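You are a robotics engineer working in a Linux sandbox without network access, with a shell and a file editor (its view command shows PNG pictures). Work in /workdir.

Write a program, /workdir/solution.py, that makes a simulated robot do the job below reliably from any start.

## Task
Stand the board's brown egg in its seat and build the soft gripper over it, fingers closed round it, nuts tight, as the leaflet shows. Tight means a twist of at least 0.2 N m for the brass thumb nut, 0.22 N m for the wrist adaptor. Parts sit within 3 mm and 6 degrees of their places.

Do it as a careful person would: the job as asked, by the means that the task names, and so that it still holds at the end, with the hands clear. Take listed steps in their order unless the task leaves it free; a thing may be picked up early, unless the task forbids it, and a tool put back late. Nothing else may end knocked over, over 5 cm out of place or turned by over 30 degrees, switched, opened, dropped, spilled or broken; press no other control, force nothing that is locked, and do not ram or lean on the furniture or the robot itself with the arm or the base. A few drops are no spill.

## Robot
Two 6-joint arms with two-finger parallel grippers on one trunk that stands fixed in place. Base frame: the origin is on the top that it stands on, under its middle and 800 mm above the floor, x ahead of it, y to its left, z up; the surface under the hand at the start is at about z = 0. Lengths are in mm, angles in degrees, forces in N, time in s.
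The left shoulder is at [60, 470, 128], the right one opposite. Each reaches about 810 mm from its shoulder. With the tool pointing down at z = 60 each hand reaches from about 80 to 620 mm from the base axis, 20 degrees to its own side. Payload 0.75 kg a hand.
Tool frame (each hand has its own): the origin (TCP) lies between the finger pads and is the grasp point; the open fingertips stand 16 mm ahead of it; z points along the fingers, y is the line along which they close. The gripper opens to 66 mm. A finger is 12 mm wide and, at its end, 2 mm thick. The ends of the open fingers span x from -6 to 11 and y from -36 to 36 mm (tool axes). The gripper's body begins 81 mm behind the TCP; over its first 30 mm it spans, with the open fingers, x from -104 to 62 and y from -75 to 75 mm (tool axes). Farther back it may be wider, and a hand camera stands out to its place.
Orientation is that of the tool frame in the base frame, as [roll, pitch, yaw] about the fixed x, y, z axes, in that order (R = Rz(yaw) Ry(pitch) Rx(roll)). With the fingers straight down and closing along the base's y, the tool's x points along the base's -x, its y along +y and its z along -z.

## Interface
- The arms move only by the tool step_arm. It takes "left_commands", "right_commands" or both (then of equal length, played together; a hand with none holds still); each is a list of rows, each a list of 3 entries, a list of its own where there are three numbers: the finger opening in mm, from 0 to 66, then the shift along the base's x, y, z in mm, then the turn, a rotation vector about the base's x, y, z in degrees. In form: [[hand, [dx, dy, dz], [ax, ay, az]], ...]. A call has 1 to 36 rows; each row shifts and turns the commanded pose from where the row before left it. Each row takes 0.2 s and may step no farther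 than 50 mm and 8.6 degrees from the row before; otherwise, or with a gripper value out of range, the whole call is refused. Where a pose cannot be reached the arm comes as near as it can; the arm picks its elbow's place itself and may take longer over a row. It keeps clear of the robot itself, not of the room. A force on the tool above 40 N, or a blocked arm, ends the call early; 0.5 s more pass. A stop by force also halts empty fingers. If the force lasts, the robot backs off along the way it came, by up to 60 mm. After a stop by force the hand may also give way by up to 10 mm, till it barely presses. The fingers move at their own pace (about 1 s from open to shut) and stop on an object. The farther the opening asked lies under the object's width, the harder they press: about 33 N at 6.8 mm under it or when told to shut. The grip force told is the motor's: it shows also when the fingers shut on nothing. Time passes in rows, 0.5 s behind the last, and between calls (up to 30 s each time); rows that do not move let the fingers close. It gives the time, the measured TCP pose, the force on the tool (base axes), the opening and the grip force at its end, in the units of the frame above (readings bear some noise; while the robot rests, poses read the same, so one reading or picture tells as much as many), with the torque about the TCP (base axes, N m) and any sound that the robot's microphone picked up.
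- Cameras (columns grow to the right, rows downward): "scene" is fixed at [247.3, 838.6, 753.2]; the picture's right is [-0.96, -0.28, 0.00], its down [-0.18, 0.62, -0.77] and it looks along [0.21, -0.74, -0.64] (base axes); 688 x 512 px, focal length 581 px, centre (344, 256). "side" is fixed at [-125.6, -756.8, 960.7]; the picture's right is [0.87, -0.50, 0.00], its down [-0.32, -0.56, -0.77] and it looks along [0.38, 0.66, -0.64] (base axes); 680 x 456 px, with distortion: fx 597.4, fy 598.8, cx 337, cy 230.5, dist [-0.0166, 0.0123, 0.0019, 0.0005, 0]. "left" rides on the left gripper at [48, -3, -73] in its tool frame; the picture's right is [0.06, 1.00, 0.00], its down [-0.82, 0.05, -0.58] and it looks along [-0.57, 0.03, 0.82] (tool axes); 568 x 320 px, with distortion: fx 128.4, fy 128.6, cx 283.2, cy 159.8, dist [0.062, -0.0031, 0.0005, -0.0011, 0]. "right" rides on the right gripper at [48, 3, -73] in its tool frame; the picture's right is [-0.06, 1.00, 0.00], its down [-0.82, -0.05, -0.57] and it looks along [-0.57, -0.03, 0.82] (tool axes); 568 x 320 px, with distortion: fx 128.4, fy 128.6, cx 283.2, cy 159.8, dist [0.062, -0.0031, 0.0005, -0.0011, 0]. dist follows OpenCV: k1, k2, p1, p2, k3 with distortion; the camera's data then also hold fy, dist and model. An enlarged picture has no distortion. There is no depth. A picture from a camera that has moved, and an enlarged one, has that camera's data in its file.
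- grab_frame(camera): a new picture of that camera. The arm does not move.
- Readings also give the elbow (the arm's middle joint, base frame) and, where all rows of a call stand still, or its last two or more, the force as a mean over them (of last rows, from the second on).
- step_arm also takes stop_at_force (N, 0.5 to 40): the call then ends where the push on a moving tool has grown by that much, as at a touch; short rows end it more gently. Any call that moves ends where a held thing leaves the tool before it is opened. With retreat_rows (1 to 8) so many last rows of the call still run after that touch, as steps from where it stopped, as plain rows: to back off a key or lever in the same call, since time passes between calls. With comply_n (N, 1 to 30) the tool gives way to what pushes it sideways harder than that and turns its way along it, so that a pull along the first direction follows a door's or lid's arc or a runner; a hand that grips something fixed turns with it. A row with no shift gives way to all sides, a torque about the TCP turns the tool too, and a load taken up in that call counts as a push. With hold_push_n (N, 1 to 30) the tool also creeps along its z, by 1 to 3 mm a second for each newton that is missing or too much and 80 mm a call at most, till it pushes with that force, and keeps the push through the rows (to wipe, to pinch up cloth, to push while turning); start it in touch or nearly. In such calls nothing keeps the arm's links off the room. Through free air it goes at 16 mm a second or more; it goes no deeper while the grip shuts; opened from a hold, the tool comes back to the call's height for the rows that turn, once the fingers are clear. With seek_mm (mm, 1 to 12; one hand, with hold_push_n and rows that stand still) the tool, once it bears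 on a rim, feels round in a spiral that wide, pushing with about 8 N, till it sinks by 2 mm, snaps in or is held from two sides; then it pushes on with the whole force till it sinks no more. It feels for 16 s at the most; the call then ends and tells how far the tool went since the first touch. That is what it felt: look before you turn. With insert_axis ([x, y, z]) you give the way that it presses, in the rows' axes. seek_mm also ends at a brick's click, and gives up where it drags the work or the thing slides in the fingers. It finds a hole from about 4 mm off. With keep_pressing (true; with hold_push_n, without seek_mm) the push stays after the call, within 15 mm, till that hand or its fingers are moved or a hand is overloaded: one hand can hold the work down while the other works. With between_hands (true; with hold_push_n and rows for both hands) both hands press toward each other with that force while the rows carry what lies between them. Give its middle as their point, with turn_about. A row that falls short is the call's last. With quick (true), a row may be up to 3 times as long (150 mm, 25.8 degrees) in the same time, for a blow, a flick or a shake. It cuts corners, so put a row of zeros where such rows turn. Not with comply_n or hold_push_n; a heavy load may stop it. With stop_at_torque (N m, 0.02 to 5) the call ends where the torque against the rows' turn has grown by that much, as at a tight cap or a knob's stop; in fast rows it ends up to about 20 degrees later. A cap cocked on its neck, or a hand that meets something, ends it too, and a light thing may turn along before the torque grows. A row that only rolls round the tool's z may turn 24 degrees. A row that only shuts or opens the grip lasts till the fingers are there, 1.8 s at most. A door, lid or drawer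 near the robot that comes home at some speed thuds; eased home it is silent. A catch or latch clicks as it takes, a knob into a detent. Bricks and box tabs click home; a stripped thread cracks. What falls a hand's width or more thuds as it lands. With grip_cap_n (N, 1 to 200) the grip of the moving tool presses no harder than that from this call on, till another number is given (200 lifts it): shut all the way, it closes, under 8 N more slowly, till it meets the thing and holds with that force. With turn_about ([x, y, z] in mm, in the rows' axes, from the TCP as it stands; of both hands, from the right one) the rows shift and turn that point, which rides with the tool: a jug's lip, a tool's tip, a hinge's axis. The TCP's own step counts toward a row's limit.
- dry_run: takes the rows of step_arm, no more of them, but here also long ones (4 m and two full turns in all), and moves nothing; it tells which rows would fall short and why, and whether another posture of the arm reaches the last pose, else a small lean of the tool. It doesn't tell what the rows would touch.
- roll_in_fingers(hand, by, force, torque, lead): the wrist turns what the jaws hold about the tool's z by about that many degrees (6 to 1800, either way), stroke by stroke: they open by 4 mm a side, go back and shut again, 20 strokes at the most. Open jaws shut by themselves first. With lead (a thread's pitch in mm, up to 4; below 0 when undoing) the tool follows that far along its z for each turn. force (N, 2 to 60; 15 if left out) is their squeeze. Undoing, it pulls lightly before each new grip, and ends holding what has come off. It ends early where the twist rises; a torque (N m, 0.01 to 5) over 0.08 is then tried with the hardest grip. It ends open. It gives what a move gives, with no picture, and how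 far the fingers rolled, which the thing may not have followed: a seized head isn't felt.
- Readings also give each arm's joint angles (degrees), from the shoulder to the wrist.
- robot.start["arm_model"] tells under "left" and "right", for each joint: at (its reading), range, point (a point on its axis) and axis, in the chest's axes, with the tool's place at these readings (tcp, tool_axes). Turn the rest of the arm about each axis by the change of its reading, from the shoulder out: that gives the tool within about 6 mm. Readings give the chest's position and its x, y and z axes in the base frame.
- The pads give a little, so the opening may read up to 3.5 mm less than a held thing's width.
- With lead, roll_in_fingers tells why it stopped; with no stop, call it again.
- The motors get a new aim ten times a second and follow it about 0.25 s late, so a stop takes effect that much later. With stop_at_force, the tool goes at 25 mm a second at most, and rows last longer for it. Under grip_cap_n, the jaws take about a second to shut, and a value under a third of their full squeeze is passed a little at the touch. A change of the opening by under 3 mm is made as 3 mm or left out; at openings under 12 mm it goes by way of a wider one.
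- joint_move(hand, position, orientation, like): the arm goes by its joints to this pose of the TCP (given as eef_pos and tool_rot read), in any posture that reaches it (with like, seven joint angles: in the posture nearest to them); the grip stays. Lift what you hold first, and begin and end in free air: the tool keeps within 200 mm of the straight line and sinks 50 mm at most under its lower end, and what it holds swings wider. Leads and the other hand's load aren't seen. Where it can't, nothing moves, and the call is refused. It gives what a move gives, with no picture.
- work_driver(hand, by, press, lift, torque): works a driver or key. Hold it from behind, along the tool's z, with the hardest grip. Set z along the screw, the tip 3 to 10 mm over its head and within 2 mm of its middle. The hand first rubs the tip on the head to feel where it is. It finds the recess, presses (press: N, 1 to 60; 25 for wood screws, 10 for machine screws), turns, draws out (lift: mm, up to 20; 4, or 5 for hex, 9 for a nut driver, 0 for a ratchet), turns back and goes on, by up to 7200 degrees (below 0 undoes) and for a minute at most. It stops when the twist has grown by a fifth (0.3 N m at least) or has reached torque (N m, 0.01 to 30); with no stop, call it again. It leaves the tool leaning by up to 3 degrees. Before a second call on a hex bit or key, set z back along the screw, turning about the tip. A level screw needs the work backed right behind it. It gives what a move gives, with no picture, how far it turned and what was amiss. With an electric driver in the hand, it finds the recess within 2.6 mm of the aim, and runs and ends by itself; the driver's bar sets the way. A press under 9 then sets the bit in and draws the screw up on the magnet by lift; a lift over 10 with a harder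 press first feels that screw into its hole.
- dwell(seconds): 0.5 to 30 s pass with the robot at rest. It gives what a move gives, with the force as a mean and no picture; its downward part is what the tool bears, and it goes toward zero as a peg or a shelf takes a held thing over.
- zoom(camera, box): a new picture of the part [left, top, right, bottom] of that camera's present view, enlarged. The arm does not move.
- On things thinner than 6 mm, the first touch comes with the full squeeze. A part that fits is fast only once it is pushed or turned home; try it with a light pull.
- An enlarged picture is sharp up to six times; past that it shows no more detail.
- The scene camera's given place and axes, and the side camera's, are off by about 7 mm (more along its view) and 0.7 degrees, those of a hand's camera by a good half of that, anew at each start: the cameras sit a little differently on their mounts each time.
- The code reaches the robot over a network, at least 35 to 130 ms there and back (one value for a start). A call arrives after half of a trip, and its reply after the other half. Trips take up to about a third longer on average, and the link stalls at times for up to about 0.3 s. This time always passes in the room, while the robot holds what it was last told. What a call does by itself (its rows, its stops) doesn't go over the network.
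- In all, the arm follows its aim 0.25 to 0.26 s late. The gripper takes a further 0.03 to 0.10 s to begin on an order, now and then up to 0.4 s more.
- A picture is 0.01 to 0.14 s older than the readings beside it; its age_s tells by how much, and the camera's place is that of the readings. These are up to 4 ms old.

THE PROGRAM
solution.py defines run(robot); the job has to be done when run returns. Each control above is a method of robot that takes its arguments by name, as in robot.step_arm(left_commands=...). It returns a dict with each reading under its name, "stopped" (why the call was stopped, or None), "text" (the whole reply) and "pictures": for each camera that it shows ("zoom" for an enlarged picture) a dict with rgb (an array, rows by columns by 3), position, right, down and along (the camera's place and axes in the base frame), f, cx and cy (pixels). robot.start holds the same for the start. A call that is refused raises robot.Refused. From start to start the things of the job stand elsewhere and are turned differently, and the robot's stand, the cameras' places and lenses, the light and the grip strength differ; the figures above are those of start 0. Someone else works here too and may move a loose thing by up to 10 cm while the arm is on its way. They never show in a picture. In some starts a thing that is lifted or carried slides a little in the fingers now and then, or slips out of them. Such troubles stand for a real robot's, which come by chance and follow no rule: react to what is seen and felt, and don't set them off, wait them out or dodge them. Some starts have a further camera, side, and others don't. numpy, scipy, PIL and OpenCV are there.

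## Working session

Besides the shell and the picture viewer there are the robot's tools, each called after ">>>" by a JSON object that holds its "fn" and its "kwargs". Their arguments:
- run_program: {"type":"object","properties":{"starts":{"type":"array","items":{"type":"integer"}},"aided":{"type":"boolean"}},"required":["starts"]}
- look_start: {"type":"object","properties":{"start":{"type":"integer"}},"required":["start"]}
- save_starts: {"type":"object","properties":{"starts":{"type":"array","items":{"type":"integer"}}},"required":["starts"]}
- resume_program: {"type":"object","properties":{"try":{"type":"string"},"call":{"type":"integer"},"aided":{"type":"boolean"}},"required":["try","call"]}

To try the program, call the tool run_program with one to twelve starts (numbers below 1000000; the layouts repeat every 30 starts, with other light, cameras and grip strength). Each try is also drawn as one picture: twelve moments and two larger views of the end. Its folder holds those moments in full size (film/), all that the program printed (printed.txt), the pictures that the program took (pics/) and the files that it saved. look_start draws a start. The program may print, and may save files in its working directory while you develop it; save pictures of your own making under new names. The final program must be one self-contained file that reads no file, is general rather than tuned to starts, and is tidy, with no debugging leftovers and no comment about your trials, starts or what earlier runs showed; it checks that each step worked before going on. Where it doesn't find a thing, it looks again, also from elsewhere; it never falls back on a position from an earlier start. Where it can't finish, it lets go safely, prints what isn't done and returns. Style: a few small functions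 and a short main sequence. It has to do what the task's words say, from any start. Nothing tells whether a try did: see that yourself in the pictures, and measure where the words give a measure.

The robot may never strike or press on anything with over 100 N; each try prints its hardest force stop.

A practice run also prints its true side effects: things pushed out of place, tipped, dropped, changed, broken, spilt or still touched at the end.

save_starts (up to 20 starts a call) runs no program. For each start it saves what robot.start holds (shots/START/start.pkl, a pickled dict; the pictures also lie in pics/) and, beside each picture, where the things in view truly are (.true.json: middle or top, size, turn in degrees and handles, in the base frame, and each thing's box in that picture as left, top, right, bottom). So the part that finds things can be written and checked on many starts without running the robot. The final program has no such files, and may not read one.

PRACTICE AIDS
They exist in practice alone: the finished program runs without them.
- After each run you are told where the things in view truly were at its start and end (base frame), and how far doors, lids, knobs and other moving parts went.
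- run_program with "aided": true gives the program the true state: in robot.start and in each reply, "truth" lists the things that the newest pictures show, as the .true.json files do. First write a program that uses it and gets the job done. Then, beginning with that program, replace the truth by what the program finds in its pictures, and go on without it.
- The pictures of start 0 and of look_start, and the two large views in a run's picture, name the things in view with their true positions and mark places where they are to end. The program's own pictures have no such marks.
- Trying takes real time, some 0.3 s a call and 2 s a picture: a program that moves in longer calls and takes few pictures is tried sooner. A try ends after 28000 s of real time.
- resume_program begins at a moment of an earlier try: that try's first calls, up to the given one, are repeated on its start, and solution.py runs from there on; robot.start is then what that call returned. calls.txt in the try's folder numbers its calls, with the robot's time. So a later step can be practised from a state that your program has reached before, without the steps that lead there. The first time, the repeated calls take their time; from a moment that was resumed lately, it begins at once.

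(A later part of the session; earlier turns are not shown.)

```bash
cd /workdir; grep -v "   see.* \(board\|stand\) True" runs/055_start188/log.txt | sed -n '/TILTED/,$p' | cut -c1-210 | head -150
```

```text
TILTED
   see 219 scene egg True score 0.85 seen 81 sur 12 step [-2.6  5.   0.9 12.6  7.8  0. ] doubt [2.2 2.2 0.7 5.  5.  0.1]
   see 223 left egg True score 0.84 seen 119 sur 10 step [-0.4  3.5 -0.5  9.7  0.9  1.4] doubt [0.8 2.1 0.4 4.7 1.6 0.8]
   see 227 left egg True score 0.83 seen 94 sur 3 step [-0.2  0.7  0.1  1.6  0.4  0.1] doubt [0.7 0.8 0.3 1.6 1.3 0.3]
   see 230 left egg True score 0.84 seen 118 sur 4 step [ 0.9  0.7 -0.1  1.6 -1.8  0.6] doubt [0.6 0.6 0.3 1.1 1.2 0.3]
    endwise egg 4 60.5
MEASURE True sure True est 13.8 dir -58 true 14 doubt [0.5 0.5 0.1 1.1 1.1 0.3] took 17
    shoulder left h 37 z [-0.5, -0.86, -0.09] x [0.04, 0.08, -1.0]
   see 235 left egg True score 0.82 seen 77 sur 44 / score 0.84 seen 77 sur 1 step [ 0.7 -0.5  0.3  0.5  0.3  0. ] doubt [0.6 0.6 0.2 1.1 1.1 0.3]
   see 240 left egg True score 0.83 seen 90 sur 9 step [ 0.7 -0.4 -0.2  0.   0.1 -0. ] doubt [0.6 0.6 0.3 1.1 1.  0.4]
   see 245 left egg True score 0.84 seen 92 sur 7 step [-0.1 -0.2  0.3  0.2  0.7 -0.1] doubt [0.5 0.6 0.3 1.1 0.9 0.3]
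   EGG 251 t 295 step_arm tilt 15 [313.0, 46.0, 83.0] -126.0
    pinch 247-251 [-0.4 -0.4 -1.2 -0.3 -0.2  0.1] w 39.7 q [  35.7   35.9   96.8   77.6   81.  -117.5]
pick egg calls 230-251 t 295 cpu 0.8 back 75 width 39.7 off [-1.2  0.1 -0.5  0.1  0.1 -0.3]
   EGG 254 t 297 step_arm tilt 12 [313.0, 45.0, 84.0] -126.0
   EGG 255 t 298 step_arm tilt 9 [313.0, 46.0, 83.0] -126.0
   EGG 256 t 299 step_arm tilt 6 [312.0, 47.0, 83.0] -124.0
   EGG 257 t 300 step_arm tilt 2 [314.0, 48.0, 85.0] -125.0
   see 258 left egg True score 0.83 seen 94 sur 7 step [-0.5 -1.6  0.1 -1.6  1.2  0. ] doubt [1.8 2.5 1.2 3.6 2.6 0. ]
   see 259 scene egg True score 0.81 seen 26 sur 1 step [ 0.5  1.   0.1  1.7 -0.4 -0. ] doubt [1.3 2.  0.6 3.4 2.1 0.1]
   see 269 left egg True score 0.84 seen 92 sur 3 step [-0.9 -0.6  0.1 -0.4  1.6  0. ] doubt [1.1 1.9 0.2 3.2 1.8 0.1]
   see 270 scene egg True score 0.82 seen 25 sur 0 step [ 0.1  0.1  0.   0.3 -0.4 -0. ] doubt [1.1 1.8 0.5 3.1 1.8 0.1]
    align 257-271 [-0.5 -0.4 -0.8 -0.7  0.8  0.1] doubt [1.1 1.7 0.4 3.  1.7 0.1]
   EGG 274 t 309 step_arm tilt 5 [312.0, 47.0, 83.0] -126.0
release calls 273-279 t 313 cpu 0.0 
stand_up egg calls 230-279 t 313 cpu 1.5 
   see 284 left egg True score 0.81 seen 95 sur 2 step [ 0.7  2.1  0.2  6.2 -1.   0. ] doubt [2.2 2.2 0.6 5.  5.  0.1]
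   see 287 left egg True score 0.87 seen 117 sur 2 step [0.  0.9 0.  1.9 0.1 0.1] doubt [1.9 1.3 0.4 2.8 4.1 0.4]
   see 290 left egg True score 0.82 seen 96 sur 3 step [-0.5  0.4  0.1  1.1  0.9 -0.1] doubt [1.3 0.6 0.2 1.3 2.7 0.3]
    endwise egg 3 52.6
MEASURE True sure True est 5.1 dir -86 true 5 doubt [0.9 0.5 0.1 1.  1.8 0.2] took 14
    shoulder left h 40 z [-0.5, -0.86, -0.09] x [0.04, 0.08, -1.0]
   see 295 left egg True score 0.82 seen 88 sur 5 step [ 0.5 -0.1 -0.1  0.2 -0.3  0. ] doubt [0.9 0.5 0.2 1.  1.8 0.2]
   see 300 left egg True score 0.84 seen 90 sur 7 step [ 0.5  0.2 -0.3  0.8 -0.4  0. ] doubt [0.7 0.5 0.2 0.9 1.3 0.1]
   EGG 303 t 344 step_arm tilt 7 [313.0, 46.0, 83.0] -125.0
    pinch 302-303 [-0.1 -1.3  0.6  0.1  0.5 -0.4] w 37.8 q [  35.6   35.4   98.1   79.6   81.6 -127.6]
pick egg calls 290-303 t 344 cpu 0.6 back 50 width 37.8 off [ 0.6 -0.1 -1.  -0.4  0.2  0.4]
   EGG 307 t 348 step_arm tilt 6 [313.0, 45.0, 85.0] -122.0
   see 308 left egg True score 0.84 seen 96 sur 4 step [-0.8 -0.5 -0.4  1.7  0.1  0. ] doubt [2.  2.8 1.2 3.6 2.7 0. ]
   see 314 left egg True score 0.84 seen 95 sur 2 step [ 0.7  1.7  0.1  3.7 -1.7  0. ] doubt [1.1 1.9 0.2 3.1 1.9 0. ]
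    align 307-316 [ 0.2 -0.2 -0.1 -0.2  0.5 -0. ] doubt [1.1 1.7 0.5 3.  1.8 0.1]
   EGG 319 t 353 step_arm tilt 8 [312.0, 47.0, 83.0] -122.0
release calls 318-324 t 357 cpu 0.0 
stand_up egg calls 290-324 t 357 cpu 1.2 
   see 329 left egg True score 0.81 seen 94 sur 3 step [ 1.9  2.8  0.3  7.2 -4.6  0. ] doubt [2.2 2.2 0.6 5.  5.  0.1]
   see 332 left egg True score 0.86 seen 116 sur 3 step [ 1.4  1.9 -0.2  4.4 -3.4  0.3] doubt [1.9 1.3 0.3 2.8 4.2 0.3]
   see 335 left egg True score 0.81 seen 95 sur 3 step [-0.3  0.4  0.   1.1  0.4 -0.1] doubt [1.3 0.6 0.2 1.3 2.6 0.3]
    endwise egg 3 46.0
MEASURE True sure True est 7.6 dir -120 true 8 doubt [0.9 0.5 0.1 1.  1.8 0.2] took 13
    shoulder left h 40 z [-0.49, -0.85, -0.17] x [0.09, 0.15, -0.98]
   see 340 left egg True score 0.84 seen 92 sur 1 step [ 0.1  0.2 -0.1  0.3 -0.3  0. ] doubt [0.9 0.5 0.2 1.  1.8 0.3]
   see 345 left egg True score 0.84 seen 93 sur 1 step [ 0.3 -0.1 -0.1 -0.1 -0.3  0. ] doubt [0.6 0.5 0.2 0.9 1.2 0.2]
    pinch 347-353 [-1.  -0.2  1.6  0.4 -0.   0.3] w 36.8 q [  37.    30.3   99.3   73.1   74.5 -125.5]
pick egg calls 335-353 t 391 cpu 0.7 back 50 width 36.8 off [ 1.8  0.  -0.6  0.2 -0.4  0.2]
   EGG 358 t 395 step_arm tilt 4 [311.0, 44.0, 87.0] -120.0
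   see 359 left egg True score 0.85 seen 100 sur 1 step [-0.6 -2.6 -0.6 -2.4  0.2 -0. ] doubt [2.  2.9 1.2 3.6 2.6 0. ]
   EGG 362 t 396 step_arm tilt 3 [313.0, 48.0, 86.0] -120.0
   see 369 left egg True score 0.84 seen 96 sur 0 step [ 0.1 -0.2  0.   0.1 -0.4 -0. ] doubt [1.1 1.9 0.2 3.  1.8 0.1]
   see 377 left egg True score 0.83 seen 94 sur 0 step [ 0.3  0.4  0.   0.9 -0.6 -0. ] doubt [1.  1.7 0.2 3.  1.8 0.1]
    align 358-379 [-0.2 -0.1 -1.  -0.5  0.2 -0.6] doubt [1.  1.7 0.6 3.  1.7 0.1]
   EGG 383 t 409 step_arm tilt 5 [312.0, 47.0, 83.0] -121.0
release calls 382-388 t 413 cpu 0.0 
stand_up egg calls 335-388 t 413 cpu 1.5 
   see 393 left egg True score 0.80 seen 95 sur 2 step [ 0.5  2.5  0.3  6.6 -1.1 -0. ] doubt [2.2 2.2 0.6 5.  5.  0.1]
   see 396 left egg True score 0.86 seen 116 sur 2 step [-0.   1.  -0.1  2.2 -0.2  0.1] doubt [1.9 1.3 0.4 2.9 4.1 0.4]
   see 399 left egg True score 0.82 seen 96 sur 2 step [-0.7  0.3  0.1  0.8  1.3 -0.2] doubt [1.3 0.7 0.2 1.3 2.7 0.3]
    endwise egg 3 49.7
MEASURE True sure True est 5.5 dir -96 true 5 doubt [0.9 0.5 0.1 1.  1.8 0.2] took 13
    shoulder left h 40 z [-0.5, -0.86, -0.09] x [0.04, 0.08, -1.0]
   see 404 left egg True score 0.83 seen 88 sur 0 step [ 0.2  0.1 -0.1  0.1 -0.5  0.1] doubt [0.9 0.5 0.2 1.  1.8 0.2]
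   see 409 left egg True score 0.84 seen 91 sur 11 step [ 0.1 -0.5  0.3 -0.5  0.5 -0.1] doubt [0.7 0.5 0.2 0.9 1.3 0.2]
   EGG 412 t 442 step_arm tilt 7 [313.0, 46.0, 84.0] -122.0
    pinch 411-412 [ 0.3 -1.5 -1.   0.4  0.7 -0.4] w 38.9 q [  35.8   35.2   98.    78.9   80.8 -127.7]
pick egg calls 399-412 t 442 cpu 0.6 back 50 width 38.9 off [-0.8 -0.2 -1.3 -0.5 -0.   0.7]
   EGG 415 t 445 step_arm tilt 6 [312.0, 45.0, 85.0] -121.0
   EGG 416 t 446 step_arm tilt 4 [310.0, 45.0, 86.0] -121.0
   see 417 left egg True score 0.84 seen 100 sur 2 step [-2.  -1.5  0.9 -1.   2.5  0. ] doubt [1.9 2.7 1.2 3.6 2.7 0. ]
   EGG 422 t 448 step_arm tilt 3 [312.0, 48.0, 83.0] -121.0
   EGG 425 t 451 step_arm tilt 4 [312.0, 48.0, 84.0] -121.0
   see 429 left egg True score 0.83 seen 95 sur 0 step [-0.1  0.2  0.1  0.7  0.1  0. ] doubt [1.2 1.9 0.2 3.2 2.  0.1]
    align 416-431 [-0.4 -0.3 -0.5  0.7  0.9  0.3] doubt [1.1 1.8 0.5 3.1 1.9 0.1]
   EGG 434 t 456 step_arm tilt 5 [312.0, 47.0, 83.0] -121.0
release calls 433-439 t 460 cpu 0.0 
stand_up egg calls 399-439 t 460 cpu 1.1 
   see 444 left egg True score 0.81 seen 95 sur 1 step [ 1.8  1.3  0.1  3.4 -4.1 -0. ] doubt [2.2 2.2 0.6 5.  5.  0.1]
   see 447 left egg True score 0.86 seen 117 sur 1 step [ 0.7  1.3 -0.1  2.9 -1.8  0. ] doubt [1.9 1.3 0.3 2.8 4.1 0.1]
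   see 450 left egg True score 0.81 seen 96 sur 3 step [-0.4  0.4  0.1  1.1  0.6 -0.1] doubt [1.3 0.7 0.2 1.3 2.7 0.1]
    endwise egg 3 52.2
MEASURE True sure True est 5.1 dir -128 true 5 doubt [0.9 0.5 0.1 1.  1.8 0.1] took 13
    shoulder left h 40 z [-0.49, -0.85, -0.17] x [0.09, 0.15, -0.98]
   see 455 left egg True score 0.84 seen 91 sur 2 step [ 0.2  0.3 -0.3  0.6 -0.4 -0. ] doubt [0.9 0.5 0.2 1.  1.8 0.1]
   see 460 left egg True score 0.84 seen 92 sur 5 step [ 0.4  0.2 -0.4  0.4 -0.8  0. ] doubt [0.6 0.5 0.2 0.9 1.3 0.1]
    pinch 462-466 [ 0.1 -0.3 -0.6  0.1 -0.1 -0.7] w 37.4 q [  36.3   32.2   98.8   75.    77.1 -128.4]
pick egg calls 450-466 t 493 cpu 0.7 back 50 width 37.4 off [-0.5 -0.2 -0.3 -0.7 -0.1 -0.1]
   EGG 470 t 496 step_arm tilt 3 [312.0, 46.0, 86.0] -121.0
   see 471 left egg True score 0.85 seen 97 sur 1 step [-1.1 -1.5 -0.  -1.1  1.  -0. ] doubt [2.  2.7 1.2 3.6 2.7 0. ]
   see 477 left egg True score 0.84 seen 93 sur 0 step [-0.1 -0.3  0.  -0.1  0.  -0. ] doubt [1.2 1.9 0.2 3.1 2.  0. ]
    align 470-479 [ 0.3 -0.4  0.1  0.  -0.9 -0.5] doubt [1.1 1.8 0.7 3.1 1.9 0.1]
   EGG 482 t 502 step_arm tilt 6 [312.0, 47.0, 83.0] -122.0
release calls 481-487 t 506 cpu 0.0 
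stand_up egg calls 450-487 t 506 cpu 1.3 
PRINT 487 Once more: the egg still leans.
    at persist > <lambda> > right_egg
    TRUTH setback seat [-16, -16, 49] y-123 t0; egg [-16, -17, 83] y-122 t6; ring [96, -46, 28] y-76 t0; stand [328, 48, 110] y-91 t0
    regain True board [309.9  46.4  -0.2] stand [ 0.8 -0.1 -0.6] F [array([ 1.1, -1.4, -4.3]), array([3.7, 1.2, 5.1])]
recover calls 487-493 t 506 cpu 0.4 
   see 498 left egg True score 0.81 seen 95 sur 3 step [ 0.3  2.6  0.2  7.3 -0.2  0. ] doubt [2.2 2.2 0.6 5.  5.  0.1]
   see 501 left egg True score 0.82 seen 115 sur 3 step [ 0.2  1.5 -0.1  3.  -0.2  0.2] doubt [1.9 1.3 0.3 2.8 4.1 0.5]
   see 504 left egg True score 0.86 seen 116 sur 2 step [-1.1  0.2  0.   0.5  2.2 -0.3] doubt [0.9 0.6 0.3 1.2 1.9 0.2]
    endwise egg 3 45.3
MEASURE True sure True est 6.8 dir -94 true 6 doubt [0.9 0.5 0.1 1.  1.8 0.2] took 12
    shoulder left h 37 z [-0.49, -0.85, -0.17] x [0.09, 0.15, -0.98]
   see 508 left egg True score 0.83 seen 92 sur 5 step [ 0.2  0.1 -0.2  0.6  0.3 -0. ] doubt [0.9 0.5 0.2 1.  1.8 0.2]
   see 513 left egg True score 0.84 seen 92 sur 2 step [ 0.3 -0.2 -0.1 -0.3 -0.4  0. ] doubt [0.7 0.5 0.2 0.9 1.3 0.2]
    pinch 515-516 [-0.   0.4 -0.9  0.1 -0.4  1.6] w 38.3 q [  36.4   31.5   99.9   75.    75.1 -124.5]
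pick egg calls 504-516 t 532 cpu 0.7 back 50 width 38.3 off [-0.8  0.4  0.   1.6 -0.3 -0. ]
   EGG 517 t 533 step_arm tilt 7 [311.0, 47.0, 83.0] -120.0
   EGG 520 t 536 step_arm tilt 5 [312.0, 45.0, 85.0] -120.0
   see 522 left egg True score 0.85 seen 88 sur 3 step [-0.  -1.9 -1.  -1.  -1.2 -0. ] doubt [1.8 2.6 1.2 3.6 2.6 0. ]
   EGG 525 t 538 step_arm tilt 1 [313.0, 46.0, 84.0] -119.0
   EGG 526 t 539 step_arm tilt 5 [311.0, 45.0, 84.0] -119.0
   see 528 left egg True score 0.41 seen 86 sur 5 / score 0.86 seen 83 sur 3 step [-1.2 -2.6 -2.1  0.8 -1.  -0. ] doubt [1.1 2.  0.2 3.4 2.  0.1]
   EGG 531 t 541 step_arm tilt 1 [312.0, 47.0, 83.0] -118.0
   EGG 534 t 544 step_arm tilt 2 [312.0, 46.0, 83.0] -119.0
   EGG 535 t 545 step_arm tilt 4 [312.0, 45.0, 84.0] -119.0
   EGG 538 t 547 step_arm tilt 15 [309.0, 40.0, 86.0] -119.0
   STOP 538 stopped in row 1 (left hand): the held thing left the tool; the commanded pose is now the measured one
stand_up egg calls 504-538 SETBACK the left hand met something
PRINT 538 Once more: the left hand met something.
    at persist > <lambda> > right_egg > stand_up > align > align > settle > lead
    TRUTH setback seat [-17, -17, 51] y-123 t7; egg [-19, -23, 86] y-119 t15; ring [96, -45, 28] y-76 t0; stand [328, 47, 110] y-91 t0
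   EGG 540 t 547 grab_frame tilt 16 [308.0, 39.0, 86.0] -119.0
   EGG 541 t 547 zoom tilt 17 [309.0, 39.0, 86.0] -119.0
   EGG 543 t 547 grab_frame tilt 19 [310.0, 38.0, 86.0] -119.0
    regain True board [309.9  46.5  -0.2] stand [ 0.9 -0.2 -0.6] F [array([ 0.4,  0.4, -0.9]), array([3.7, 1.2, 5.1])]
   EGG 545 t 549 step_arm tilt 18 [310.0, 38.0, 86.0] -119.0
unload calls 544-545 t 549 cpu 0.0 
recover calls 538-545 t 549 cpu 0.4 
   see 546 scene egg None score 0.51 seen 26 sur 6 step [-2.   1.7  1.7  5.4  5.6 -0. ] doubt [2.2 2.2 1.  5.  5.  0.1]
   EGG 548 t 556 step_arm tilt 8 [312.0, 47.0, 83.0] -118.0
   see 550 left egg False score 0.13 seen 62 sur 5 step [-2.4  0.9  0.9  1.5  4.   0. ] doubt [2.2 2.2 0.6 5.  5.  0. ]
   see 553 left egg False score 0.15 seen 65 sur 12 step [ 0.8  0.3 -2.1  0.6 -1.7 -0. ] doubt [2.2 2.2 0.6 5.  5.  0. ]
   see 556 left egg False score 0.22 seen 61 sur 12 step [ 1.  -1.5  2.  -2.6 -2.1 -0. ] doubt [2.2 2.2 0.6 5.  5.  0. ]
MEASURE True sure False est 105.0 dir -179 true 8 doubt [2.2 2.2 0.7 5.  5.  0.1] took 15
    shoulder left h 41 z [0.87, -0.0, -0.5] x [0.5, -0.0, 0.87]
   see 560 left egg False score 0.20 seen 128 sur 6 / score 0.31 seen 123 sur 8 step [ 15.1  -4.5  14.5 -13.2 -19.2   0. ] doubt [2.2 2.2 0.6 5.  5.  0. ]
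pick egg calls 556-560 SETBACK the egg is not where it was
stand_up egg calls 556-560 SETBACK the egg is not where it was
PRINT 560 Once more: the egg is not where it was.
    at persist > <lambda> > right_egg > stand_up > pick > approach
```

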